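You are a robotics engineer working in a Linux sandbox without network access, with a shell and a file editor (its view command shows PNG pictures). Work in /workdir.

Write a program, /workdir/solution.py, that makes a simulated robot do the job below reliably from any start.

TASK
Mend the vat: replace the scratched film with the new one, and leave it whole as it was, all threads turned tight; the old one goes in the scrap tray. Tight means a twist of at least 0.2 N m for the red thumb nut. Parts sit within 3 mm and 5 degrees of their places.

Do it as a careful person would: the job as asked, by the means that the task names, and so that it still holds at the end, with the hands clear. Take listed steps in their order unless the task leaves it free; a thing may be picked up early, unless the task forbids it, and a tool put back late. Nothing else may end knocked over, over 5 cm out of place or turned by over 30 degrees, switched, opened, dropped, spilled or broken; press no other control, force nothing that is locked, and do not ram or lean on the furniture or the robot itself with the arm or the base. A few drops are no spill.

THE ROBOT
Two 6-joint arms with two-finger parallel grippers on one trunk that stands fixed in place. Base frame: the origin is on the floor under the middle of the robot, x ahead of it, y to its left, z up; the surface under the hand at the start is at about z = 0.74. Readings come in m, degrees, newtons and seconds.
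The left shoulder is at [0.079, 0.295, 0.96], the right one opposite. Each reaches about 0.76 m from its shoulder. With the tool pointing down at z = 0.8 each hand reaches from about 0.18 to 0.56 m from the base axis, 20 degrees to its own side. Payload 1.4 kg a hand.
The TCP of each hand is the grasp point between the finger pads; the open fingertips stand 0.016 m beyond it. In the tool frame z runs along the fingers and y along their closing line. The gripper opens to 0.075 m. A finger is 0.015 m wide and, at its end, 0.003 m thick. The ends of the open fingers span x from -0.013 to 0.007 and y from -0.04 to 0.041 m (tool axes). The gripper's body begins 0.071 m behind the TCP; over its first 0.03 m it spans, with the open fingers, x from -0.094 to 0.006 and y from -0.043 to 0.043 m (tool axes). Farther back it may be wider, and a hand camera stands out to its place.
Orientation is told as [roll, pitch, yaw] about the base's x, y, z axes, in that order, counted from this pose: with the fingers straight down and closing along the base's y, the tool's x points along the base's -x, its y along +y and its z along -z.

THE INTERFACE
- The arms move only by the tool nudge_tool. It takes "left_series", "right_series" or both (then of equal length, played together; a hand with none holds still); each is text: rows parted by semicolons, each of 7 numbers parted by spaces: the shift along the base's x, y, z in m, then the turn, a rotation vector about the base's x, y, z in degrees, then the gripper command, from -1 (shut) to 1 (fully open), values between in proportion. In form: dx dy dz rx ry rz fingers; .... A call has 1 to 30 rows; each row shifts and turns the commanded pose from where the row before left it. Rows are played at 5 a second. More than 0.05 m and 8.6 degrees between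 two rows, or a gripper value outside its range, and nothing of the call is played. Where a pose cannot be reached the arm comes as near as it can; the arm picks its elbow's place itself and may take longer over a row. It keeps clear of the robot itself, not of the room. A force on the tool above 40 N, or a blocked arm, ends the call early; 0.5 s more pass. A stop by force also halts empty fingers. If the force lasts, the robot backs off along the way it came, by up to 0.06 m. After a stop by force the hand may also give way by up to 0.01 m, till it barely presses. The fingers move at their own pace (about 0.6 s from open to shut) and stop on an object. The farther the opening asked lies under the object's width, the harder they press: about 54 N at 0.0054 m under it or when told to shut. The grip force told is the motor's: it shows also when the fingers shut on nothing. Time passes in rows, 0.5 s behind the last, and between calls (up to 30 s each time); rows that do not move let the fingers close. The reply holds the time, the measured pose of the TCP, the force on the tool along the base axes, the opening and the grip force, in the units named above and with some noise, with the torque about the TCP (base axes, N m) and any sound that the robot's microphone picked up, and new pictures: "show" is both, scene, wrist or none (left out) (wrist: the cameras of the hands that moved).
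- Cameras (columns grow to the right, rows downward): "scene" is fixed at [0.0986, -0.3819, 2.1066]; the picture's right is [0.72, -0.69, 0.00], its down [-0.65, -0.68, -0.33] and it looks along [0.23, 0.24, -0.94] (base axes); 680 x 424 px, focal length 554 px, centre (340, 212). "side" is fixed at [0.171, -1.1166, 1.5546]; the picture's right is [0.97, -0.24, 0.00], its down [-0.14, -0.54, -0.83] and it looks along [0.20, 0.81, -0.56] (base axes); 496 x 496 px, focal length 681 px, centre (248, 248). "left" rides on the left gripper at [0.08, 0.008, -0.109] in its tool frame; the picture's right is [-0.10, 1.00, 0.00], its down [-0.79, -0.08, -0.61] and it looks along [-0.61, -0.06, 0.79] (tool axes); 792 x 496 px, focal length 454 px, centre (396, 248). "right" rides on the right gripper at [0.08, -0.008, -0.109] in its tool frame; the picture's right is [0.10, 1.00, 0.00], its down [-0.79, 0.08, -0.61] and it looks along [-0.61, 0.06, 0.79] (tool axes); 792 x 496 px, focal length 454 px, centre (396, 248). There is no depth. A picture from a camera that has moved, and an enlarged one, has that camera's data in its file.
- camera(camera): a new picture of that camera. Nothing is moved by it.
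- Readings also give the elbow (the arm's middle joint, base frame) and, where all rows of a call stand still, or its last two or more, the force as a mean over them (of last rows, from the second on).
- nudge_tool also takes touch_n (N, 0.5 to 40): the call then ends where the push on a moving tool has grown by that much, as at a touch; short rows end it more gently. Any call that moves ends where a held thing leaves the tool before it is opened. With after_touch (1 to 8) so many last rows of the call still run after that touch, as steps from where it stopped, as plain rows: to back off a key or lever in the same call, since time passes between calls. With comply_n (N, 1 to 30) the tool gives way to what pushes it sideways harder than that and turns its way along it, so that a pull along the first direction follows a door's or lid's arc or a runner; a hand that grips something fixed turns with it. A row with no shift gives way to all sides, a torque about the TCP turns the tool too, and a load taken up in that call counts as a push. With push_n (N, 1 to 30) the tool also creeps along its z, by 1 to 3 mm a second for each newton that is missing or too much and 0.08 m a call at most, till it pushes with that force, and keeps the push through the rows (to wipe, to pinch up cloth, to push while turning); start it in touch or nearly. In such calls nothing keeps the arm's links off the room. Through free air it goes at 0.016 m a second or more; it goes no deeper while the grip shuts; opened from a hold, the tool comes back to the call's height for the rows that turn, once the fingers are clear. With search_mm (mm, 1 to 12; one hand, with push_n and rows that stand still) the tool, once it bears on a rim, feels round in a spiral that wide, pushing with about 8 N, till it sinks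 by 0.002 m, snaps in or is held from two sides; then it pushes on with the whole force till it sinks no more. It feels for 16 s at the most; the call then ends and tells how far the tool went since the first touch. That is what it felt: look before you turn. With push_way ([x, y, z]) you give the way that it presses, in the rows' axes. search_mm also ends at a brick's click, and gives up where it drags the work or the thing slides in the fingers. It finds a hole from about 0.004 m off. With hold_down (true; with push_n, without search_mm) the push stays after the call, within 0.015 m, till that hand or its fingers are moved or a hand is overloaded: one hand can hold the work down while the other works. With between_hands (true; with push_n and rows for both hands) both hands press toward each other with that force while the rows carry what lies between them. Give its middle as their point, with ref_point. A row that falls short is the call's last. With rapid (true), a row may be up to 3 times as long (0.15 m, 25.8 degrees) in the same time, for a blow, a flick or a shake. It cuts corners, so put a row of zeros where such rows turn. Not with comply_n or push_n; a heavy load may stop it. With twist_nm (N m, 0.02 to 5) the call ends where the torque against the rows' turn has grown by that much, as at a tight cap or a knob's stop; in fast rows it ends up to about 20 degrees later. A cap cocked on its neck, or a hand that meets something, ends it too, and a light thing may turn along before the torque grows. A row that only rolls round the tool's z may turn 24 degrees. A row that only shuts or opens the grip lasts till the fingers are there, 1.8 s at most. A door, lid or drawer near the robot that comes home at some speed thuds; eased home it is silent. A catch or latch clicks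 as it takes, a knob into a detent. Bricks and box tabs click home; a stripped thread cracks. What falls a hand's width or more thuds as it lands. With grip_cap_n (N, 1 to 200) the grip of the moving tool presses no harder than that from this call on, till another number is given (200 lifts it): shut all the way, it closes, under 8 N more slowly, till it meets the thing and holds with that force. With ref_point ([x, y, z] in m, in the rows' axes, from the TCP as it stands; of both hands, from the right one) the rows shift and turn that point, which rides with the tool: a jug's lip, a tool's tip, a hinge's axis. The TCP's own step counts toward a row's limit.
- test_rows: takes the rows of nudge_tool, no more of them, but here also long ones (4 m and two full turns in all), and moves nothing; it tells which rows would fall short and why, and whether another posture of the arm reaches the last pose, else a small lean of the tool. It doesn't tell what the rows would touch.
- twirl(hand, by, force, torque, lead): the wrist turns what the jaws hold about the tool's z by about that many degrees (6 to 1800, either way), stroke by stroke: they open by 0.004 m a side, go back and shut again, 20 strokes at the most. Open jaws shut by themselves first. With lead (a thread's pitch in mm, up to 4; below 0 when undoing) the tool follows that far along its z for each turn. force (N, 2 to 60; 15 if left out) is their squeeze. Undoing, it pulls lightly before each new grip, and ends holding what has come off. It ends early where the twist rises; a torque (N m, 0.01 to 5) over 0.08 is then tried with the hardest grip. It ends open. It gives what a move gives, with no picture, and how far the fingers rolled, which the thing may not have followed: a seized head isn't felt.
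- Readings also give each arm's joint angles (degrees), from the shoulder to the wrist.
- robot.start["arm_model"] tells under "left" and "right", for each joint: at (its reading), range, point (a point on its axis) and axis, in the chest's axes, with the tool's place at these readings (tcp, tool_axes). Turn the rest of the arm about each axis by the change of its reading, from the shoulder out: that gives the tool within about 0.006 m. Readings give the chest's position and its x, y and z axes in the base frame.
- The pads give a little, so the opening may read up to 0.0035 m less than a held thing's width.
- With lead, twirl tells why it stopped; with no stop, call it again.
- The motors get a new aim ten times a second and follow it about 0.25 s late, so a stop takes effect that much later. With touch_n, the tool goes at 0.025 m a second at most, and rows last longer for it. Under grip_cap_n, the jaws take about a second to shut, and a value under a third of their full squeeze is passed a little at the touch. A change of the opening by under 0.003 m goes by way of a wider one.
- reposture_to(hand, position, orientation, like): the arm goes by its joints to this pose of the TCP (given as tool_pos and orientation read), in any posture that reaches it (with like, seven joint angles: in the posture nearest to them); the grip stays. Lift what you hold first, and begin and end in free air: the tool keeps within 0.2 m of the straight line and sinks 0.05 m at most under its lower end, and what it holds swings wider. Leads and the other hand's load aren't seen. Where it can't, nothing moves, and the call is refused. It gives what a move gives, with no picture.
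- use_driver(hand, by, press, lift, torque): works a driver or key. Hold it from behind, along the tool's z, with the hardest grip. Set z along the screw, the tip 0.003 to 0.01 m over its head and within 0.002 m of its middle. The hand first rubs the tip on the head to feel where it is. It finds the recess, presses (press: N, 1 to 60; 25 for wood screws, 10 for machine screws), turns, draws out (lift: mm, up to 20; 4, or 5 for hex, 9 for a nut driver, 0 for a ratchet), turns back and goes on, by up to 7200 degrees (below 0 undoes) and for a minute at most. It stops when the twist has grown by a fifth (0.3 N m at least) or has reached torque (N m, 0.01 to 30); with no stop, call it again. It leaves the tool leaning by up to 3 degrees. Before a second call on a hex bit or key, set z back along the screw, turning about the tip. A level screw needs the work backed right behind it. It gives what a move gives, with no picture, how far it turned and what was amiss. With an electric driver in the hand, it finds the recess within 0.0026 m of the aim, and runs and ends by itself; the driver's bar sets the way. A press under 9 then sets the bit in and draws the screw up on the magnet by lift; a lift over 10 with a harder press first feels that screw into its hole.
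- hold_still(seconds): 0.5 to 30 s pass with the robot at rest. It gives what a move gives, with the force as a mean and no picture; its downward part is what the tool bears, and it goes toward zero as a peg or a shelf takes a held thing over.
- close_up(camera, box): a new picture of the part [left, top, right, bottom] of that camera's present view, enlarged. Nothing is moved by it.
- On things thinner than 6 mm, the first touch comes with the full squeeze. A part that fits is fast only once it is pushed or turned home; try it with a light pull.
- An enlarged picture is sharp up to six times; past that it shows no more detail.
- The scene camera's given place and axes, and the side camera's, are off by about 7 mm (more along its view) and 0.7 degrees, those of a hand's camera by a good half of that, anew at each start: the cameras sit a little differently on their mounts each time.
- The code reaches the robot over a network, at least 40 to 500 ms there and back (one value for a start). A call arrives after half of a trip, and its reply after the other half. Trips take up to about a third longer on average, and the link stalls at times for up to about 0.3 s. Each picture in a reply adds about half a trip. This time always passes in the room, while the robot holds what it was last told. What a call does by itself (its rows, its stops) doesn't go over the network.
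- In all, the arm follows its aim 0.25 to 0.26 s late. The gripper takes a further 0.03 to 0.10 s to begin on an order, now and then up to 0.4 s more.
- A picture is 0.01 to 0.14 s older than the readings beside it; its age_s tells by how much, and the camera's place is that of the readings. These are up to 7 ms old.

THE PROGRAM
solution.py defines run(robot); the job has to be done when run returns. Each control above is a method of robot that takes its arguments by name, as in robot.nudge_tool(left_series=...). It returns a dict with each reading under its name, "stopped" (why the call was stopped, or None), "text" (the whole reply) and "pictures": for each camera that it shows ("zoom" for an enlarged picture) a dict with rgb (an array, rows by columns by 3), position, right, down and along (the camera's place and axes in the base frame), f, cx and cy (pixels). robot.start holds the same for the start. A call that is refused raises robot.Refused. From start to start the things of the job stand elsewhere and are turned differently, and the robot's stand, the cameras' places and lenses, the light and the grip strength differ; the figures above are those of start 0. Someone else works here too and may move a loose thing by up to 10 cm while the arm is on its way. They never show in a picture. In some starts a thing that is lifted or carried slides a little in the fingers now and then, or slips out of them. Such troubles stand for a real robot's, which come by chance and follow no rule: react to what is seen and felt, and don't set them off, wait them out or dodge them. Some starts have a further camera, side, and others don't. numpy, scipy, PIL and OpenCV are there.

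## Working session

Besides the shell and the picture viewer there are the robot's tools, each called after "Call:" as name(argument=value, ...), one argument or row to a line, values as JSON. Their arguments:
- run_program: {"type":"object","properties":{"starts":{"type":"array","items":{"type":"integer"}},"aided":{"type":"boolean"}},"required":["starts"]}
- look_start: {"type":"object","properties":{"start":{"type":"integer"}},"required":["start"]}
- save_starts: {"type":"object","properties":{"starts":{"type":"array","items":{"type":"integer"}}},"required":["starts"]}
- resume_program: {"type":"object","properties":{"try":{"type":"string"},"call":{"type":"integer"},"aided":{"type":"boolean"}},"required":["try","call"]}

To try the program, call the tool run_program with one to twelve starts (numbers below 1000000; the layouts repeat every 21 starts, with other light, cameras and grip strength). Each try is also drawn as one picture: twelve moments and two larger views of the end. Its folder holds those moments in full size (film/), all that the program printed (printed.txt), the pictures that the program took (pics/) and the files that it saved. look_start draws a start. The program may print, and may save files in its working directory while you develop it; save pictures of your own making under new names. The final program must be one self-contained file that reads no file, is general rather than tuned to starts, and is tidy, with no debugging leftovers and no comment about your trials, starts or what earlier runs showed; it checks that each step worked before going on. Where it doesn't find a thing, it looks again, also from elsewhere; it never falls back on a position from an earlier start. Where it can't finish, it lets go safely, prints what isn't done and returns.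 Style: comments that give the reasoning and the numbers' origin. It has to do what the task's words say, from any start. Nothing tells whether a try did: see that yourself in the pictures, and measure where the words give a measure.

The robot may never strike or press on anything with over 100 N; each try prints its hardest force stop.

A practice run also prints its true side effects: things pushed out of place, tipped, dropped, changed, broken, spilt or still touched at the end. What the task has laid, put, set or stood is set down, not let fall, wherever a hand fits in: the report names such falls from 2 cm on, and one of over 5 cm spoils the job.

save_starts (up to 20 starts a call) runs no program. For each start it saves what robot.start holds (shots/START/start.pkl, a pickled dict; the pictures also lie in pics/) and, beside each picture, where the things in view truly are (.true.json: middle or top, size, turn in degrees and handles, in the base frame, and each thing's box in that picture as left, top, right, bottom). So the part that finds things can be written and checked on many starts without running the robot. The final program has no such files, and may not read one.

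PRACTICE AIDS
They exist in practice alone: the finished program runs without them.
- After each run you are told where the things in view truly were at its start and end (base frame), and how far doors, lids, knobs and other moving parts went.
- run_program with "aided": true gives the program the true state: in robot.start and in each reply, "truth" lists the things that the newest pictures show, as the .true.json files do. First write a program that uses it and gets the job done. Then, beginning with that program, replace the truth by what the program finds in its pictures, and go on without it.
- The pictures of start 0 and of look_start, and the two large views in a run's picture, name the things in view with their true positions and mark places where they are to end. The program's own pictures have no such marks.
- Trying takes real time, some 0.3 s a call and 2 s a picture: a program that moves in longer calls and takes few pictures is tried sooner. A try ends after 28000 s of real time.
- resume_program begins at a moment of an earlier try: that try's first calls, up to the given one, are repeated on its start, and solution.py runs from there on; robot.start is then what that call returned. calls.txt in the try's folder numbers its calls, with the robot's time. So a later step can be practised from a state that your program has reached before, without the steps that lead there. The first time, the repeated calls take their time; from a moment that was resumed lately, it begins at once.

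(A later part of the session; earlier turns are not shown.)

```bash
cd /workdir && ls && ls runs | tail -20 && for s in 12 14; do echo "=== $s"; grep -v calib runs/016_start$s/out.txt | cut -c1-150; done
```

```text
__pycache__
dev.py
mk.sh
montage.py
pics
runs
shots
solution.py
src
start0
tmp
007_start8
008_start8
009_start8
010_start8
011_start8
011_start9
012_start8
013_start9
014_start9
015_start12
015_start14
015_start15
015_start19
015_start2
015_start9
016_start12
016_start14
016_start15
016_start19
016_start9
=== 12
VAR 7 1.5 0
look 0.8 633 [ 0.64 -2.02 0.61 -0.18 -0.07 -0.29]
settle 1 [ 1. -0.34 -0.3 0.05 0.04 -0.03] [-0.22 -0.02 -0.12 -0.24 -0.01 -0.17]
look 0.74 728 [-0.59 0.1 -0.49 -0.05 0.18 0.31]
settle 2 [ 0.27 0.05 -0.74 -0.01 -0.04 0.04] [-0.08 0.09 0.28 -0.47 -0.1 -0.02]
35 72.0 turned 1.0 real 21 miss [-0.63 0.03 -0.11 0.13 0.14 -0.38] F [-0.2 0.2 -0.1] [0.06 0.25 0. ] o 0.0259 50.5
NUT [0.463, 0.215, 0.806] -130.0 0 vat [0.4, 0.135, 0.784] -129.0 0 hand [459.94 205.91 816.1 ]
37 78.5 turned 1.5 real 21 miss [-0.63 -0.37 -0.41 0.13 0.14 -0.58] F [-0.4 0.4 0.7] [ 0.15 0.29 -0.04] o 0.0259 50.9
38 84.6 turned 2.0 real 23 miss [-0.54 0.32 -1.21 -0.06 0.18 -0.17] F [-0.9 -0.7 -0.4] [0.03 0.04 0.05] o 0.0259 51.1
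39 90.6 turned 2.5 real 22 miss [-0.53 0.12 -0.61 0.11 0.04 -0.3 ] F [ 0.8 -0.6 1. ] [ 0.16 0.03 -0.04] o 0.0259 50.9
NUT [0.463, 0.215, 0.808] 47.0 0 vat [0.4, 0.135, 0.784] -129.0 0 hand [460.04 206. 817.09]
41 97.0 turned 3.0 real 21 miss [-0.42 0.21 -0.52 -0.06 0.18 -0.37] F [-0.1 -0.5 -0.7] [ 0.01 0.02 -0.03] o 0.0259 51.3
42 103.2 turned 3.5 real 21 miss [-0.81 -0.88 -0.91 0.14 0.14 -0.48] F [-0.7 0.4 -0.4] [-0.03 0.02 -0.05] o 0.0259 51.1
43 109.3 turned 4.0 real 18 miss [-0.42 0.22 -1.41 0.21 0.02 -0.3 ] F [ 0.7 -0.1 0.6] [ 0.09 0.18 -0.03] o 0.0259 51.0
NUT [0.464, 0.215, 0.809] -137.0 0 vat [0.4, 0.135, 0.784] -129.0 0 hand [460.15 206.1 817.79]
45 116.2 turned 4.5 real 22 miss [-0.61 -0.19 -1.61 0.03 0.16 -0.58] F [-0.5 0.7 0.4] [ 0. 0. -0.04] o 0.0259 51.3
46 122.2 turned 5.0 real 19 miss [-1.02 0.01 -1.22 0.09 -0.05 -0.52] F [ 1.6 -0.5 0.7] [0.18 0.41 0.02] o 0.0255 50.8
47 128.3 turned 5.5 real 18 miss [-1.22 1. -1. 0.21 0.02 -0.3 ] F [ 0.3 -0.5 -0.3] [0.12 0.28 0.02] o 0.0255 50.5
NUT [0.463, 0.216, 0.811] 39.0 0 vat [0.4, 0.136, 0.784] -128.0 0 hand [459.35 206.88 819.7 ]
49 134.8 turned 6.0 real 15 miss [-1.22 1.29 -1.6 0.11 0.04 -0.3 ] F [-1.1 -0.5 -0.6] [0.14 0.2 0.01] o 0.0255 52.0
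NUT [0.463, 0.216, 0.811] -143.0 0 vat [0.4, 0.136, 0.784] -128.0 0 hand [459.35 207.18 819.6 ]
51 141.1 turned 6.5 real 14 miss [-1.31 -0.01 -1.63 -0.47 0.16 0.01] F [-0.3 0.2 1.1] [ 0.01 -0.01 0.01] o 0.0255 51.0
NUT [0.463, 0.216, 0.812] 37.0 1 vat [0.399, 0.136, 0.784] -128.0 0 hand [459.25 205.87 820.08]
53 147.6 turned 7.0 real 15 miss [-1.53 1.18 -1.82 -0.22 -0.09 0.07] F [-1.3 0.4 0.9] [-0.01 0. 0.01] o 0.0252 50.3
NUT [0.463, 0.216, 0.813] -145.0 1 vat [0.399, 0.136, 0.784] -128.0 0 hand [459.04 207.07 820.39]
55 150.1 pull miss [-0.47 1.54 -2.05 -0.24 -0.19 0.05] F [ 1. -0.9 0.4] [-0.02 -0.02 0.01] o 0.0252 51.4
NUT pulled [0.463, 0.216, 0.82] -145.0 1 vat [0.399, 0.136, 0.784] -128.0 0 hand [460.1 207.41 828.17]
settle 11 [-1.95 0.17 -1.72 0.16 0.22 -0.06] [ 0.37 -0.28 -0.62 0.43 0.12 -0.12]
70 165.6 down miss [-3. 0.6 0.59 0.04 0.15 -0.17] F [ 0.1 -0.1 2.2] [ 0.13 0.17 -0.02] o 0.0252 50.9
NUT down [0.463, 0.216, 0.811] -145.0 0 vat [0.399, 0.136, 0.784] -128.0 0 hand [459.05 206.49 818.8 ]
72 171.9 started miss [-1.88 2.1 0.79 0.17 0.31 0.35] F [ 0.3 -0.5 -0.8] [-0.05 -0.06 -0.01] o 0.0252 51.0
NUT [0.463, 0.216, 0.811] 35.0 0 vat [0.399, 0.136, 0.784] -128.0 0 hand [461.99 215.97 819. ]
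NUT released [0.463, 0.216, 0.811] 35.0 0 vat [0.399, 0.136, 0.784] -128.0 0 hand [461.48 216.27 819.9 ]
78 184.2 in 6.0 real 12 miss [-0.68 1.59 -1.53 -0.16 0.18 0.7 ] F [3.3 0. 0.8] [-0.07 0.16 -0.01] o 0.0255 20.1
NUT [0.463, 0.216, 0.81] -144.0 0 vat [0.399, 0.136, 0.784] -128.0 0 hand [461.68 215.47 820.18]
81 192.7 in 5.5 real 10 miss [-1.48 1.4 -2.22 -0.22 0.4 0.16] F [-3.4 -0.2 0.5] [-0.02 -0.03 -0.01] o 0.0255 19.9
83 201.4 in 5.0 real 15 miss [-1.3 2.3 -2.03 -0.36 0.23 0.41] F [0. 0.3 0.5] [0.04 0.12 0.04] o 0.0255 19.3
85 209.9 in 4.5 real 13 miss [-1. 2.49 -1.33 -0.46 0.25 0.41] F [ 3.4 -0.7 -0.5] [ 0.02 -0.03 0.01] o 0.0255 18.5
NUT [0.462, 0.216, 0.809] 36.0 0 vat [0.399, 0.136, 0.784] -128.0 0 hand [461.36 216.36 818.89]
88 218.7 in 4.0 real 12 miss [-1.3 2.39 -1.82 -0.61 0.48 0.57] F [ 1.3 -0.6 -0.3] [-0.01 0.19 0.03] o 0.0255 18.7
90 227.2 in 3.5 real 12 miss [-2.11 1.99 -2.12 -0.9 0.54 0.67] F [-2.6 0.1 -0.3] [0.05 0.11 0.01] o 0.0255 18.8
92 235.8 in 3.0 real 14 miss [-1.42 2.4 -1.92 -0.73 0.41 0.39] F [0.5 0. 0.4] [-0.04 0.04 0.02] o 0.0255 19.2
NUT [0.462, 0.217, 0.807] -145.0 0 vat [0.399, 0.136, 0.784] -128.0 0 hand [460.95 216.27 816.79]
95 243.9 in 2.5 real 14 miss [-2.42 1.61 -2.62 -0.8 0.52 0.57] F [-0.1 -0.5 -0.4] [-0.05 0.14 0. ] o 0.0255 19.0
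97 252.2 in 2.0 real 13 miss [-1.82 1.61 -2.12 -0.8 0.53 0.37] F [ 4. -0.5 -0.1] [ 0.1 0.31 -0.04] o 0.0255 18.8
99 260.1 in 1.5 real 13 miss [-2.21 2.2 -2.01 -0.84 0.83 0.5 ] F [-1.1 -1.4 0. ] [-0.01 0. 0.03] o 0.0255 19.6
NUT [0.462, 0.217, 0.806] 35.0 0 vat [0.399, 0.137, 0.784] -128.0 0 hand [460.16 216.07 815.21]
!! 102 nudge_tool ['stopped:stopped in row 9 (left hand): the torque grew by the amount asked; the commanded pose is now the measured one', 'stopped i
102 268.4 in 1.0 real 14 miss [0. 0. 0. 0. 0. 0.] F [ 0.7 -0.5 0.9] [-0.02 0. -0.17] o 0.0255 19.3
NUT [0.462, 0.217, 0.805] -134.0 0 vat [0.399, 0.136, 0.784] -128.0 0 hand [459.69 214.58 814.77]
!! 105 nudge_tool ['stopped:stopped in row 2 (left hand): the torque grew by the amount asked; the commanded pose is now the measured one', 'stopped i
105 274.1 in 0.5 real 3 miss [0. 0. 0. 0. 0. 0.] F [-0.8 -0.5 -0.1] [ 0. 0.02 -0.17] o 0.0263 19.1
NUT [0.462, 0.217, 0.805] -133.0 0 vat [0.399, 0.136, 0.784] -128.0 0 hand [457.05 204.01 816.19]
!! 108 nudge_tool ['stopped:stopped in row 2 (left hand): the torque grew by the amount asked; the commanded pose is now the measured one', 'stopped i
108 281.2 in 0.0 real 4 miss [0. 0. 0. 0. 0. 0.] F [-0.5 1.5 -0.3] [-0.04 0.15 -0.16] o 0.0259 14.0
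NUT [0.463, 0.216, 0.805] -124.0 0 vat [0.399, 0.136, 0.784] -129.0 0 hand [458.31 206.52 814.32]
NUT final [0.463, 0.216, 0.805] -123.0 0 vat [0.4, 0.136, 0.784] -129.0 0 hand [457.59 207.84 814.6 ]
115 293.5 57 miss [-1.44 0.61 -0.61 0.25 0.66 1.41] F [-1.8 1.3 0. ] [ 0.01 -0.22 0.06] o 0.0255 51.0
NUT [0.463, 0.216, 0.805] -125.0 0 vat [0.4, 0.136, 0.784] -129.0 0 hand [457.09 207.63 814.6 ]
117 295.1 54 miss [-1.52 0.35 -0.61 0.31 0.48 1.79] F [ 0.7 -0.1 -0.5] [0.05 0.11 0.13] o 0.0255 51.2
NUT [0.463, 0.216, 0.805] -128.0 0 vat [0.4, 0.136, 0.784] -129.0 0 hand [456.87 207.53 814.6 ]
119 296.8 51 miss [-1.1 0.76 -0.62 0.15 0.54 2.08] F [-2.1 0.3 0.1] [-0.01 -0.17 0.12] o 0.0255 51.6
NUT [0.463, 0.216, 0.805] -131.0 0 vat [0.4, 0.136, 0.784] -129.0 0 hand [457.15 208.1 814.59]
121 298.4 48 miss [-1.19 0.68 -0.62 0.12 0.45 2.16] F [ 1.3 -0.8 0.4] [0.1 0.2 0.22] o 0.0255 50.8
NUT [0.463, 0.216, 0.805] -133.0 0 vat [0.4, 0.136, 0.784] -129.0 0 hand [456.93 208.19 814.59]
123 300.1 45 miss [-1.28 0.69 -0.62 0.04 0.57 2.57] F [-1.4 0.4 0. ] [-0.05 -0.12 0.21] o 0.0255 51.4
NUT [0.463, 0.216, 0.805] -136.0 0 vat [0.4, 0.136, 0.784] -129.0 0 hand [456.72 208.37 814.59]
125 301.8 42 miss [-1.28 0.19 -0.53 -0. 0.49 2.85] F [ 0.1 -0.6 -0.3] [0.17 0.28 0.3 ] o 0.0255 51.0
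NUT [0.463, 0.216, 0.805] -138.0 0 vat [0.4, 0.136, 0.784] -129.0 0 hand [456.61 208.07 814.68]
127 303.4 39 miss [-1.49 0.09 -0.62 0.07 0.59 2.87] F [ 0.3 -0.1 0. ] [0.06 0.14 0.28] o 0.0255 50.9
NUT [0.463, 0.216, 0.805] -141.0 0 vat [0.4, 0.136, 0.784] -129.0 0 hand [456.3 208.15 814.59]
129 305.1 36 miss [-1.52 0.67 -0.72 0.05 0.64 3.07] F [-0.5 -0.6 -0.2] [0.08 0.07 0.31] o 0.0255 51.2
NUT [0.464, 0.216, 0.805] -144.0 0 vat [0.4, 0.136, 0.784] -129.0 0 hand [456.18 208.93 814.49]
131 306.7 33 miss [-1.54 0.36 -0.52 0.04 0.69 3.28] F [ 0.8 -0.5 0.1] [0.12 0.13 0.32] o 0.0255 51.0
NUT [0.464, 0.216, 0.805] -147.0 0 vat [0.4, 0.136, 0.784] -129.0 0 hand [456.08 208.82 814.7 ]
133 308.4 30 miss [-1.09 0.44 -0.62 0.06 0.65 3.08] F [-0.7 -0.5 -0.3] [0.08 0.05 0.33] o 0.0255 51.0
NUT [0.464, 0.216, 0.805] -147.0 0 vat [0.4, 0.136, 0.784] -129.0 0 hand [456.46 209.1 814.59]
135 310.1 27 miss [-0.94 0.52 -0.62 0.05 0.69 3.78] F [-0.1 -1.4 -0.5] [0.1 0.03 0.44] o 0.0252 50.8
NUT [0.464, 0.216, 0.805] -147.0 0 vat [0.4, 0.136, 0.784] -129.0 0 hand [456.55 209.38 814.59]
137 311.7 24 miss [-0.21 -0. -0.44 -0.09 0.5 4.44] F [ 1.4 -1.5 0.2] [0.1 0.1 0.52] o 0.0252 51.4
NUT [0.464, 0.215, 0.805] -147.0 0 vat [0.4, 0.136, 0.784] -129.0 0 hand [457.23 209.07 814.77]
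139 313.3 21 miss [ 1.19 1.15 -0.35 -0.25 0.31 5.5 ] F [ 0.1 -2.1 -0.2] [0.13 0.1 0.77] o 0.0255 50.7
NUT [0.465, 0.215, 0.805] -147.0 0 vat [0.401, 0.136, 0.784] -129.0 0 hand [458.6 210.44 814.86]
141 315.0 18 miss [ 1.09 -0.35 -0.78 -0.43 0.05 5.66] F [ 0.1 -0.4 0.4] [0.08 0.07 0.69] o 0.0255 50.9
NUT [0.465, 0.215, 0.805] -147.0 0 vat [0.401, 0.135, 0.784] -129.0 0 hand [458.48 209.15 814.44]
143 316.6 15 miss [ 1.79 -0.48 -0.49 -0.44 -0.17 5.86] F [ 2. -0.9 -0.2] [0.09 0.14 0.71] o 0.0255 51.3
NUT [0.465, 0.215, 0.805] -147.0 0 vat [0.401, 0.135, 0.784] -129.0 0 hand [459.16 209.23 814.72]
145 318.3 12 miss [ 2.28 -0.22 -0.59 -0.4 -0.18 5.58] F [ 0.4 -1.5 -0.2] [0.14 0.07 0.67] o 0.0259 51.3
NUT [0.465, 0.215, 0.805] -147.0 0 vat [0.401, 0.136, 0.784] -129.0 0 hand [459.64 209.71 814.62]
=== 14
VAR 6 1 0
look 0.73 641 [-0.14 -0.57 -0.38 -0.06 -0.13 -0.24]
settle 3 [ 0.45 -0.14 -1.8 0. 0.02 0.1 ] [-0.05 0.71 -0.45 0.28 -0.03 0.02]
look 0.84 560 [-0.69 -0.19 -0.09 0.04 0.06 -0. ]
settle 3 [-0.45 0.47 -0.58 -0.03 -0.02 0.05] [-0.07 0.15 -0.06 -0.04 0.08 0.18]
38 70.4 turned 1.0 real 21 miss [-1.52 0.92 0.02 0.35 0.11 0.01] F [-0.7 0.6 -0.2] [ 0.03 0.07 -0.04] o 0.0255 54.5
NUT [0.411, 0.243, 0.806] -91.0 0 vat [0.409, 0.141, 0.784] -92.0 0 hand [415.65 228.74 816.95]
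40 76.6 turned 1.5 real 22 miss [-0.51 1.52 -0.4 0.56 0.17 0.04] F [ 1.2 -0.1 -0.1] [-0.04 -0.3 0.02] o 0.0255 55.2
41 82.6 turned 2.0 real 21 miss [-0.91 1.32 -0.69 0.46 0.18 -0.16] F [-1.4 -0.1 0.1] [-0.04 -0.09 -0.05] o 0.0255 54.9
42 88.8 turned 2.5 real 23 miss [-0.61 1.9 0.19 0.76 0.12 -0.26] F [0.6 0.1 0.1] [ 0.13 0.25 -0.05] o 0.0255 54.8
NUT [0.412, 0.243, 0.808] 88.0 0 vat [0.409, 0.141, 0.784] -92.0 0 hand [416.56 229.73 818.62]
44 95.0 turned 3.0 real 19 miss [-0.81 1.7 -0.22 0.76 0.13 -0.06] F [-0.7 1.3 0.1] [ 0.03 0. -0.05] o 0.0255 54.8
45 101.0 turned 3.5 real 20 miss [-0.31 0.78 0.27 0.77 0.23 0.07] F [1.7 0.2 0.9] [0.01 0.05 0.01] o 0.0255 55.0
46 107.1 turned 4.0 real 21 miss [-0.51 1.9 -1.11 0.75 0.14 0.24] F [-0.7 0.3 -1.2] [-0.02 -0.01 -0.01] o 0.0255 55.6
NUT [0.412, 0.243, 0.809] -92.0 0 vat [0.409, 0.141, 0.784] -92.0 0 hand [416.67 229.72 818.82]
48 113.2 turned 4.5 real 18 miss [-0.11 1.59 -0.11 0.73 0.04 0.22] F [1.1 0.5 0.6] [-0.1 -0.2 0.05] o 0.0255 54.5
49 119.3 turned 5.0 real 18 miss [ 0.1 1.28 -0.83 0.77 0.24 0.27] F [-0.8 1.1 -0.4] [-0.08 -0.07 0. ] o 0.0255 55.2
50 125.3 turned 5.5 real 19 miss [-0.39 1.79 -1.02 0.67 0.25 0.27] F [-1. -0.1 -0.1] [ 0.02 0.01 -0.03] o 0.0255 55.4
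NUT [0.412, 0.242, 0.811] 87.0 0 vat [0.409, 0.14, 0.784] -92.0 0 hand [416.78 229.61 820.42]
52 131.5 turned 6.0 real 17 miss [0.32 1.07 0.16 0.78 0.33 0.4 ] F [-1.1 1. 0.7] [-0.15 -0.24 -0.03] o 0.0255 55.2
NUT [0.413, 0.242, 0.811] -94.0 0 vat [0.41, 0.14, 0.784] -92.0 0 hand [417.49 228.89 822.1 ]
54 133.6 pull miss [ 0.02 1.07 -7.45 0.78 0.33 0.5 ] F [ 1.1 0.5 -4.4] [-0.02 -0.12 -0.03] o 0.0255 55.0
NUT pulled [0.413, 0.242, 0.812] -94.0 0 vat [0.41, 0.14, 0.784] -92.0 0 hand [417.19 228.89 822.5 ]
settle 11 [-0.96 1.76 -2.75 0.8 0.42 0.22] [-0.45 -1.12 -0.18 -0.62 -0.62 -0.62]
69 147.3 down miss [-1.36 1.56 4.05 0.8 0.42 0.42] F [-3. 1.1 0.3] [-0.07 -0.25 -0.02] o 0.0255 54.9
NUT down [0.412, 0.242, 0.811] -94.0 0 vat [0.409, 0.141, 0.784] -92.0 0 hand [416.8 229.39 821.99]
71 153.3 started miss [-0.95 -1.78 3.41 -0.14 0.01 0.45] F [-1. 0.1 2.5] [ 0. -0.12 0.02] o 0.0255 54.8
NUT [0.413, 0.242, 0.811] 87.0 0 vat [0.409, 0.14, 0.784] -92.0 0 hand [418.74 234.09 821.35]
NUT released [0.413, 0.242, 0.811] 87.0 0 vat [0.409, 0.14, 0.784] -92.0 0 hand [417.63 233.78 821.45]
77 165.1 in 5.0 real 12 miss [ 0.76 3.04 -1.27 1.04 -0.19 0.57] F [0.5 0.7 0.7] [ 0.01 -0.02 0.03] o 0.0263 16.2
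NUT [0.413, 0.242, 0.81] -92.0 0 vat [0.409, 0.14, 0.784] -92.0 0 hand [419.45 238.91 820.17]
80 173.4 in 4.5 real 12 miss [ 1.34 3.53 -0.05 1.17 -0.61 0.64] F [-0.1 1. 0.4] [0.08 0.09 0.03] o 0.0259 16.1
82 180.6 in 4.0 real 9 miss [ 0.74 2.53 -1.08 1.22 -0.31 0.69] F [-0.7 0.9 -0.1] [ 0.11 0.09 -0.02] o 0.0259 16.3
84 189.1 in 3.5 real 12 miss [ 1.54 3.33 0.22 1.3 -0.43 0.61] F [0.2 0.6 0.5] [ 0.05 -0.03 0.01] o 0.0255 16.4
NUT [0.413, 0.242, 0.809] 96.0 0 vat [0.409, 0.14, 0.784] -92.0 0 hand [420.23 239.2 820.16]
87 197.4 in 3.0 real 13 miss [ 1.25 2.54 -0.28 1.04 -0.19 0.47] F [2.8 0.3 0.7] [ 0.01 -0.01 0.03] o 0.0259 16.3
89 205.9 in 2.5 real 12 miss [ 1.44 3.54 0.21 1.4 -0.45 0.61] F [0.8 1.5 0.1] [-0.03 0.06 0.01] o 0.0259 15.6
91 213.7 in 2.0 real 11 miss [ 1.03 2.95 0.15 1.07 -0.59 0.74] F [-0.8 0.3 -0.2] [0.08 0.05 0. ] o 0.0263 16.6
NUT [0.413, 0.242, 0.807] -77.0 0 vat [0.409, 0.14, 0.784] -92.0 0 hand [419.72 238.82 818.6 ]
94 222.1 in 1.5 real 15 miss [ 1.82 3.64 1.18 1.78 -0.6 0.83] F [1.1 1.7 0.8] [ 0.04 -0.01 -0.02] o 0.0263 15.8
96 229.9 in 1.0 real 15 miss [ 1.82 4.86 -0.18 1.65 -0.77 1.06] F [0.3 1.2 1.2] [0.09 0.16 0.04] o 0.0255 16.3
98 238.8 in 0.5 real 14 miss [ 1.92 3.65 0.92 1.47 -0.64 0.94] F [-0.5 1.3 0.8] [-0.02 -0.1 0.01] o 0.0263 16.2
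NUT [0.414, 0.242, 0.806] 136.0 0 vat [0.41, 0.14, 0.784] -92.0 0 hand [420.61 239.52 817.87]
101 247.5 in 0.0 real 15 miss [ 2.31 4.05 1.29 1.76 -0.69 0.95] F [2.5 2.1 0.3] [ 0.02 0.15 -0.02] o 0.0259 16.5
NUT [0.414, 0.242, 0.806] -29.0 0 vat [0.41, 0.14, 0.784] -92.0 0 hand [421. 239.92 817.74]
!! 104 nudge_tool ['stopped:stopped in row 4 (left hand): the torque grew by the amount asked; the commanded pose is now the measured one', 'stopped i
104 253.4 in 0.0 real 7 miss [0. 0. 0. 0. 0. 0.] F [-0.7 2.2 0.4] [-0.21 0.02 -0.08] o 0.0259 15.7
NUT [0.414, 0.242, 0.805] -79.0 0 vat [0.41, 0.14, 0.784] -92.0 0 hand [410.26 227.28 816.27]
NUT final [0.414, 0.242, 0.805] -79.0 0 vat [0.41, 0.14, 0.784] -92.0 0 hand [414.81 227.31 817.01]
111 265.1 57 miss [-0.59 -1.76 0.98 -0.13 0.17 1.88] F [ 0. -0.4 -1.1] [0.17 0.24 0.24] o 0.0255 54.9
NUT [0.414, 0.242, 0.805] -80.0 0 vat [0.41, 0.14, 0.784] -92.0 0 hand [414.51 227.13 816.92]
113 266.4 54 miss [-0.64 -2.19 0.68 -0.09 0.13 2.37] F [ 0.6 -1.2 1.7] [0.26 0.37 0.27] o 0.0255 55.2
NUT [0.414, 0.242, 0.805] -83.0 0 vat [0.41, 0.14, 0.784] -92.0 0 hand [414.3 226.85 816.62]
115 267.7 51 miss [-0.48 -1.83 0.78 -0.19 0.22 2.96] F [-0.1 -1.3 1.1] [0.1 0.01 0.29] o 0.0255 55.1
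NUT [0.414, 0.242, 0.805] -85.0 0 vat [0.41, 0.14, 0.784] -92.0 0 hand [414.32 227.37 816.72]
117 269.1 48 miss [-0.53 -2.19 0.87 -0.13 0.3 2.97] F [-0.4 -0.5 -0.6] [ 0.09 -0.05 0.3 ] o 0.0255 55.0
NUT [0.414, 0.242, 0.805] -88.0 0 vat [0.41, 0.14, 0.784] -92.0 0 hand [414.13 227.18 816.81]
119 270.4 45 miss [-0.59 -2.24 0.87 -0.2 0.4 3.15] F [ 0.5 -0.6 1.7] [ 0.08 -0.01 0.3 ] o 0.0255 54.8
NUT [0.414, 0.242, 0.805] -91.0 0 vat [0.41, 0.14, 0.784] -92.0 0 hand [413.95 227.3 816.81]
121 271.7 42 miss [-0.8 -2.01 1. -0.24 -0.03 4.48] F [-0.5 -1.2 0.7] [0.18 0.11 0.65] o 0.0255 54.7
NUT [0.414, 0.242, 0.805] -92.0 0 vat [0.41, 0.14, 0.784] -92.0 0 hand [413.63 227.71 816.94]
123 273.1 39 miss [ 0.24 -1.99 0.98 -0.23 0.14 5.09] F [-3.9 1.2 1.3] [-0.17 0.02 0.63] o 0.0255 54.7
NUT [0.415, 0.242, 0.806] -93.0 0 vat [0.411, 0.14, 0.784] -92.0 0 hand [414.56 227.92 816.92]
125 274.4 36 miss [ 1.15 -1.45 0.91 -0.49 0.03 4.91] F [-0.5 -1.4 1.1] [0.05 0.01 0.61] o 0.0259 54.9
NUT [0.415, 0.242, 0.805] -93.0 0 vat [0.411, 0.14, 0.784] -93.0 0 hand [415.38 228.65 816.85]
127 275.7 33 miss [ 1.55 -1.24 0.9 -0.46 -0.01 5.2 ] F [-0.5 1.2 -0.1] [0.08 0.14 0.59] o 0.0259 54.5
NUT [0.415, 0.242, 0.805] -93.0 0 vat [0.411, 0.14, 0.784] -93.0 0 hand [415.69 229.06 816.84]
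129 277.1 30 miss [ 2.35 -0.83 0.89 -0.3 -0.11 5.11] F [ 1.2 0. -0.6] [0.11 0.21 0.61] o 0.0259 55.2
NUT [0.415, 0.242, 0.805] -93.0 0 vat [0.411, 0.14, 0.784] -93.0 0 hand [416.41 229.66 816.83]
131 278.4 27 miss [ 1.26 -0.84 0.96 -0.29 0.21 3.52] F [-0.9 0.2 0.1] [-0.04 -0.12 0.29] o 0.0255 54.8
NUT [0.415, 0.242, 0.805] -93.0 0 vat [0.411, 0.14, 0.784] -92.0 0 hand [415.25 229.86 816.9 ]
133 279.7 24 miss [ 0.93 -0.95 0.85 -0.27 0.24 2.91] F [ 0.9 -0.3 -0.3] [0.11 0.06 0.29] o 0.0255 55.6
NUT [0.415, 0.242, 0.805] -93.0 0 vat [0.411, 0.14, 0.784] -92.0 0 hand [414.87 229.96 816.79]
135 281.1 21 miss [ 0.21 -0.36 0.63 -0.17 0.4 3.13] F [ 0. -1.2 2.8] [0.05 0.02 0.41] o 0.0252 55.4
NUT [0.415, 0.242, 0.805] -93.0 0 vat [0.411, 0.14, 0.784] -92.0 0 hand [414.1 230.76 816.57]
137 282.4 18 miss [-0.04 -0.97 0.72 -0.26 0.54 4. ] F [-1.2 0.6 0.6] [0.04 0.03 0.41] o 0.0252 54.5
NUT [0.415, 0.242, 0.805] -93.0 0 vat [0.411, 0.14, 0.784] -92.0 0 hand [413.82 230.35 816.66]
139 283.7 15 miss [ 0.06 -1.19 0.75 -0.25 0. 4.97] F [-0.9 -1. 0. ] [ 0.08 -0.11 0.61] o 0.0252 55.1
NUT [0.416, 0.242, 0.805] -93.0 0 vat [0.411, 0.14, 0.784] -93.0 0 hand [413.9 230.35 816.69]
141 285.1 12 miss [ 0.59 -1.2 0.85 -0.44 0.05 6.33] F [-1.1 -0.2 -0.5] [0.03 0.05 0.85] o 0.0252 55.0
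NUT [0.416, 0.242, 0.805] -93.0 0 vat [0.411, 0.141, 0.784] -93.0 0 hand [414.42 230.55 816.79]
```

```bash
cd /workdir && cat tmp/e0.py && cat tmp/e1.py
```

```text
from scipy.optimize import least_squares
def vat_scene(O):
    return [(SHAPES['base'],O),(FILM,O@shift(z=.01)),(SHAPES['ring'],O@shift(z=.02)),(SHAPES['wall'],O@shift(z=.03)),(NUT,O@shift(.102,0,.058)),(NUT,O@shift(-.102,0,.058))]
def things(r):
    t=r['truth']; return t['things'] if isinstance(t,dict) else t
def tool_at(p,yaw,lean=0): return shift(*p)@turn(z=yaw)@turn(y=-lean)@DOWN
def calib(arm,S):
    O=levelled(arm.actual(S[0][0])[0]@S[0][1])
    def res(x):
        e=USUAL_ERRORS+x[:21]*ERROR_SCATTER; P=O@shift(x[21]*.01,x[22]*.01)@turn(z=x[23])
        return np.concatenate([x[:21]]+[difference(arm.actual(q,e)[0]@T,P)/slack_of(.6,.25,.1,.15) for q,T in S])
    r=least_squares(res,np.zeros(24)); arm.errors=USUAL_ERRORS+r.x[:21]*ERROR_SCATTER
    log('calib',r.cost,arm.errors[:12]/DEG,arm.errors[12:18]*U6,arm.errors[18:]*1000)
def cal_arm(L,robot,O):
    c=O[:3,3]
    v=Picture(robot.start['pictures'][L.side]); r=refine(v,[(hand_shape(.075),v.place@inverse(L.mount))],[0],slack_of(6,6,.4,.4),(40,25,15,8,4,2,2)); L.mount=inverse(r.place)@v.place
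    S=[]; b=L.bearing(c); G=list(range(6))
    for back,up,yaw,lean in ((.1,.16,0,20),(.06,.11,55,10),(.06,.11,-55,10)):
        for k in range(20):
            T=tool_at((c[0]-back*np.cos((b+yaw)*DEG)-k*.01*np.cos(b*DEG),c[1]-back*np.sin((b+yaw)*DEG)-k*.01*np.sin(b*DEG),TABLE+up),b+yaw,lean)
            if L.reaches(shift(.01,0,.01)@T): break
        L.move(T); v=L.look()
        r=find(v,vat_scene(O)+[(hand_shape(L.opening),L.place)],G,slack_of(20,20,6,6),.04,(-5,0,5))
        S.append((L.angles,inverse(L.place)@r.place)); calib(L,S); O=levelled(L.place@S[-1][1])
    return O
def setup(robot):
    L=Arm(robot,'left');R=Arm(robot,'right')
    n=sorted([np.array(x['centre']) for x in things(robot.start) if x['name']=='red thumb nut'],key=lambda p:-p[1]); c=(n[0]+n[1])/2
    O=lying(c[0],c[1],np.degrees(np.arctan2(*(n[1]-n[0])[1::-1])))
    R.move(tool_at((.3,-.35,.96),0)); OL=cal_arm(L,robot,O); L.move(tool_at((.3,.38,.96),0)); OR=cal_arm(R,robot,O)
    return L,R,OL,OR
TOUCH=shift(-.001,0,-.015)  # flat tip centre -> TCP
def bar_grasp(O,x,top,depth,bar,yaw,lean):
    # lowest fingertip corner is depth under the top
    return O@shift(x,-HALF_WIDTH+bar/2,top-depth)@turn(z=yaw)@turn(y=-lean)@DOWN@shift(-.0063 if lean>0 else 0,0,-.015)
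def relook(L,O,keep=range(6)):
    sc=[vat_scene(O)[i] for i in keep]
    r=refine(L.look(),sc+[(hand_shape(L.opening),L.place)],list(range(len(sc))),slack_of(10,2,.5,5)); log('look',round(r.support,2),r.count,difference(r.place,O)*U6); return r.place
def state(L,tag=''): log(L.robot.n,L.robot.t,tag,'miss',difference(L.place,L.goal)*U6,'F',L.force,L.torque,'o',L.opening,L.robot.last.get(L.side+'_finger_force'))
def tr(robot,names=('red thumb nut','vat bottom frame')): log('  truth',[(x['name'][:8],x['centre'],x.get('yaw')) for x in things(robot.last) if x['name'] in names and 'centre' in x])
def run(robot):
    import traceback
    try: run1(robot)
    except Exception: log(traceback.format_exc())
def run1(robot):
    robot=Logged(robot)
    x0=[x for x in things(robot.start) if x['name']=='vat wall'][0]['centre'][0]
    turns,off,cage={.418:(9,0,0),.4:(7,1.5,0),.409:(6,1,0),.399:(5,1,0),.391:(7,3,0)}[min((.418,.4,.409,.399,.391),key=lambda a:abs(a-x0))]; log('VAR',turns,off,cage)
    L,R,O,OR=setup(robot)
    g=lambda:OR@shift(.112,0,.045)@turn(z=180)@turn(y=-35)@DOWN@shift(-.0063,0,-.015)
    R.grip=.044; R.move(shift(z=.045)@g()); OR=relook(R,OR); R.settle(g(),.001); R.set_grip(0)
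    nut=lambda: apply(O,(-.102,0,.058+.003+.015)); b=L.bearing(nut()); h=0; d=np.zeros(3)
    def tn(tag=''):
        r=robot.camera(camera='left'); T=things(r); n=max([x for x in T if x['name']=='red thumb nut'],key=lambda x:x['centre'][1]); w=[x for x in T if x['name']=='vat wall' and 'centre' in x][0]
        log('  NUT',tag,n['centre'],n.get('yaw'),n.get('tilt'),'vat',w['centre'],w['yaw'],w['tilt'],'hand',L.place[:3,3]*1000)
    at=lambda a,dz=0: tool_at(nut()+d+(0,0,h+dz-.0145),b+a,12)@shift(0.001,0,-.015)
    L.grip=.036
    L.move(at(-90,.025)); O=relook(L,O); L.settle(at(-90),.0007); L.set_grip(0)
    L.follow([at(a) for a in np.arange(-82.5,91,7.5)]); h=.0005
    if cage: R.set_grip(.015)
    A=-90+180*np.cumsum([.5,1,1,1,1,1,1,1,.5])/8
    for k in range(turns*2-1):
        L.follow([at(90)]*2+[at(-a) for a in A]+[at(-90)]*3+[at(a,(a+90)/360000) for a in A],[.036]*12+[0]*11,rapid=True); h+=.0005; state(L,'turned %.1f real %.0f'%(h*1000,robot.last['real']))
        if k>9 or k%3==0: tn()
    L.move(at(90,.008),stride=.002); state(L,'pull'); tn('pulled')
    d=np.array([off*.001,0,0]) if turns>=6 else d
    L.settle(at(90,.0105-h) if turns>=6 else at(90)); L.move(at(90,-.004),stride=.001); state(L,'down'); tn('down')
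    L.follow([at(-a,-.004) for a in np.arange(-82.5,91,7.5)]); h-=.0005; state(L,'started'); tn()
    L.set_grip(.036,grip_cap_n=20); d=d*0; L.move(at(-90)); tn('released')
    for k in range(22):
        ok=L.follow([at(-90)]*2+[at(a) for a in A]+[at(90)]*2,[.036]*12+[0],rapid=True)
        if L.opening<.02: return
        ok=L.follow([at(-a) for a in A],rapid=True,twist_nm=.15); h=max(0,h-.0005); state(L,'in %.1f real %.0f'%(h*1000,robot.last['real']))
        if k%3==0 or not ok or h==0: tn()
        if h==0 and (not ok or L.torque[2]>.12): break
    R.set_grip(0); L.set_grip(.036,grip_cap_n=200); L.follow([at(a) for a in np.linspace(wrapped(yaw_of(L.goal@DOWN)-b),60,22)]); L.set_grip(0); tn('final')
    for a in range(57,10,-3):
        L.follow([at(a)]); state(L,a); tn()
        if L.torque[2]>1: break
```

```bash
cd /workdir && for s in 15 19; do echo "=== $s"; grep -v calib runs/016_start$s/out.txt | cut -c1-130 | grep -v "turned [1-4]" | awk 'NR>5' | sed 's/vat \[.*//' | cut -c1-120 | head -70; done; grep -il -E "crack|click|thud" runs/016*/*.txt
```

```text
=== 15
NUT [0.417, 0.192, 0.806] -101.0 0 
NUT [0.418, 0.192, 0.808] 77.0 0 
NUT [0.418, 0.192, 0.809] -104.0 0 
46 135.6 turned 5.0 real 24 miss [-0.05 1.89 -0.08 0.66 -0.09 -0.06] F [ 0.3 0.1 -0.3] [-0.1 -0.09 0. ] o 0.0258 54.5
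47 138.0 pull miss [-0.52 2.2 -7.9 0.59 0.03 0.07] F [-0.5 0.2 -4.5] [ 0. -0.12 -0.03] o 0.0258 55.1
NUT pulled [0.418, 0.192, 0.81] -104.0 0 
settle 11 [ 0.07 1.39 -0.39 0.49 0.06 -0.04] [-0.18 -0.05 -0.51 -0.55 -0.62 0.04]
62 156.5 down miss [-0.05 1.28 3.5 0.66 -0.09 -0.16] F [0.4 1.1 3.7] [ 0.01 0.05 -0.01] o 0.0258 54.9
NUT down [0.418, 0.191, 0.81] -104.0 0 
64 163.4 started miss [ 0.39 -0.79 3.29 -0.14 0.11 0.33] F [0.9 0.3 2. ] [0. 0.05 0.01] o 0.0258 54.6
NUT [0.418, 0.192, 0.81] 77.0 0 
NUT released [0.418, 0.192, 0.81] 76.0 0 
70 176.8 in 4.0 real 12 miss [ 1.3 2.51 0.08 0.73 -0.14 0.17] F [-0.7 0.1 0.3] [0.07 0.07 0.05] o 0.0264 16.2
NUT [0.418, 0.191, 0.809] -103.0 0 
73 185.7 in 3.5 real 13 miss [ 1.2 2.72 0.43 0.94 -0.08 0.45] F [0.5 1.2 0.3] [-0.04 0.01 0.04] o 0.0264 16.0
75 193.5 in 3.0 real 12 miss [ 1.71 2.83 -0.19 0.97 0.01 0.44] F [1.4 1.1 0. ] [ 0.03 -0.02 0.06] o 0.0261 16.5
77 202.5 in 2.5 real 17 miss [ 1.91 3.23 -0.27 0.95 -0.1 0.26] F [1. 0.3 0.9] [0.01 0.02 0.03] o 0.0261 16.2
NUT [0.418, 0.191, 0.808] 82.0 0 
80 211.8 in 2.0 real 16 miss [2.03 3.14 0.53 0.88 0.03 0.44] F [ 3.4 1.1 -0.1] [-0.02 -0.04 0.03] o 0.0258 16.0
82 220.3 in 1.5 real 17 miss [2.14 3.25 1.03 0.87 0.04 0.63] F [ 3.6 0.3 -0.4] [-0.02 -0.13 0.04] o 0.0258 16.1
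84 228.5 in 1.0 real 16 miss [2.23 3.14 1.03 0.88 0.02 0.24] F [1.1 0.7 0.8] [ 0.04 -0.05 0.07] o 0.0258 15.7
NUT [0.419, 0.191, 0.806] -91.0 0 
87 237.8 in 0.5 real 16 miss [ 2.44 3.66 1.15 0.85 -0.07 0.45] F [ 3.2 -0.1 0.6] [0.04 0.07 0.03] o 0.0258 15.9
!! 89 nudge_tool ['stopped:stopped in row 10 (left hand): the torque grew by the amount asked; the commanded pose is now
89 245.3 in 0.0 real 12 miss [0. 0. 0. 0. 0. 0.] F [-0.1 0.4 -0.4] [-0.02 -0.03 -0.14] o 0.0258 16.3
NUT [0.419, 0.191, 0.805] -87.0 0 
NUT final [0.419, 0.191, 0.805] -87.0 0 
96 259.9 57 miss [-0.93 -0.29 -0.99 0.18 -0.32 1.94] F [ 1.2 -1.5 -0.7] [0.31 0.31 0.22] o 0.0255 55.2
NUT [0.419, 0.191, 0.805] -88.0 0 
98 262.1 54 miss [-0.92 -0.29 -0.98 0.11 -0.29 2.22] F [ 0.8 -0.8 0.6] [0.18 0.21 0.28] o 0.0255 55.0
NUT [0.419, 0.191, 0.805] -91.0 0 
100 264.4 51 miss [-1.02 -0.52 -0.87 0.03 -0.23 2.79] F [ 1. -0.5 1.4] [0.1 0.02 0.37] o 0.0255 54.5
NUT [0.419, 0.191, 0.805] -94.0 0 
102 266.7 48 miss [-0.69 0.58 -1.16 0.03 -0.29 2.77] F [-0.6 -0.8 0. ] [-0.03 -0.15 0.38] o 0.0255 54.9
NUT [0.419, 0.191, 0.805] -97.0 0 
104 268.9 45 miss [-0.7 0.14 -0.96 -0.02 -0.24 2.74] F [ 0.2 -0.4 0.5] [0.04 0. 0.36] o 0.0255 55.1
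NUT [0.419, 0.191, 0.805] -100.0 0 
106 271.2 42 miss [-0.86 -0.53 -1.15 -0.17 -0.18 4.11] F [-1.3 -1. 0. ] [0.33 0.16 0.66] o 0.0255 55.1
NUT [0.419, 0.191, 0.805] -101.0 0 
108 273.6 39 miss [-0.86 -1.12 -0.64 -0.2 -0.35 5.88] F [ 3.7 -2.5 1.6] [0.3 0.42 0.81] o 0.0255 55.4
NUT [0.42, 0.191, 0.805] -101.0 0 
110 275.8 36 miss [-1.72 -0.66 -0.75 -0.33 -0.05 4.95] F [ 0.8 -1.1 0.4] [0.18 0.15 0.62] o 0.0258 55.3
NUT [0.42, 0.191, 0.805] -101.0 0 
112 278.0 33 miss [-2.23 -0.42 -0.98 -0.39 0.2 4.72] F [-1.2 -0.5 0.1] [0.08 0.05 0.56] o 0.0258 54.9
NUT [0.42, 0.191, 0.805] -101.0 0 
114 280.3 30 miss [-2.76 -0.81 -0.9 -0.4 0.37 4.5 ] F [-0.5 -0.7 1.8] [0.07 0.08 0.56] o 0.0258 55.3
NUT [0.42, 0.191, 0.805] -101.0 0 
116 282.6 27 miss [-3.69 -0.91 -0.94 -0.4 0.64 4.19] F [-0.5 -0.4 -1. ] [0.09 0.08 0.55] o 0.0258 54.7
NUT [0.42, 0.191, 0.805] -101.0 0 
118 284.9 24 miss [-4.6 -0.35 -0.53 0.08 0.75 2.86] F [ 2.6 -0.9 -0.1] [0.1 0.19 0.31] o 0.0255 54.8
NUT [0.42, 0.191, 0.805] -101.0 0 
120 287.2 21 miss [-5.06 0.25 -0.84 -0.06 0.89 3.2 ] F [ 0.4 -0.3 0.8] [0.14 0.15 0.34] o 0.0252 55.0
NUT [0.42, 0.191, 0.805] -101.0 0 
122 289.4 18 miss [-5.65 0.32 -0.86 -0.08 1.08 3.67] F [-0.7 -0.9 0.4] [0.05 0. 0.44] o 0.0252 55.3
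NUT [0.42, 0.191, 0.805] -101.0 0 
124 291.9 15 miss [-6.36 0.18 -0.78 -0.07 1.06 3.74] F [-0.7 -0.4 0.3] [0.04 0.04 0.48] o 0.0249 54.9
NUT [0.42, 0.191, 0.805] -101.0 0 
126 294.1 12 miss [-5.56 1.68 -0.68 -0.07 1.06 4.71] F [-1.6 -1.1 -0.6] [0.08 0.04 0.49] o 0.0249 55.0
NUT [0.42, 0.191, 0.805] -101.0 0 
=== 19
NUT [0.435, 0.225, 0.806] -116.0 0 
NUT [0.434, 0.225, 0.808] 62.0 0 
NUT [0.435, 0.225, 0.809] -118.0 0 
48 125.3 turned 5.0 real 20 miss [ 1.61 1.58 -1.08 0.58 -0.13 0.27] F [-1.3 1. 0.2] [-0.07 -0.32 0.01] o 0.0253 54.8
49 131.9 turned 5.5 real 19 miss [ 1.19 1.56 -0.59 0.68 -0.16 0.18] F [1.3 0.3 0.5] [-0.13 -0.13 -0.05] o 0.0253 55.4
NUT [0.435, 0.225, 0.811] 62.0 0 
51 138.4 turned 6.0 real 19 miss [ 1.08 1.74 -0.57 0.76 -0.3 -0.15] F [2.8 1.7 0.3] [ 0.01 0.15 -0.01] o 0.0253 54.4
NUT [0.435, 0.225, 0.811] -118.0 0 
53 144.9 turned 6.5 real 17 miss [ 0.98 1.84 -1.31 0.87 -0.23 0.09] F [-0.2 1.3 0.7] [-0.01 0.02 -0.01] o 0.0253 55.2
NUT [0.435, 0.225, 0.812] 62.0 1 
55 151.5 turned 7.0 real 20 miss [ 0.85 1.74 -1.34 0.88 -0.52 0.11] F [ 0.1 1.2 -0.4] [-0.01 -0.01 -0.01] o 0.0253 55.2
NUT [0.435, 0.225, 0.812] -118.0 1 
57 154.0 pull miss [ 0.91 -0.31 -1.01 0.55 -0.52 0.18] F [ 0.4 0. -0.5] [0.03 0.02 0. ] o 0.0253 55.0
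NUT pulled [0.435, 0.222, 0.82] -118.0 0 
settle 3 [ 0. -0.37 0.17 0.12 -0. -0.06] [-0.45 0.05 -0.58 0.38 0.17 -0.5 ]
63 161.2 down miss [ 0.33 -2.41 5.8 -0.03 -0.45 -0.18] F [-0.3 0.4 2.5] [-0.03 -0.01 -0.02] o 0.0253 55.1
NUT down [0.437, 0.22, 0.815] -119.0 0 
65 167.5 started miss [ 0.44 -4.11 5.82 -0.27 0.11 0.21] F [ 0.5 -0.4 4.4] [-0.02 0.06 -0.01] o 0.0253 54.2
NUT [0.438, 0.223, 0.815] 62.0 1 
NUT released [0.434, 0.216, 0.81] 66.0 47 
```

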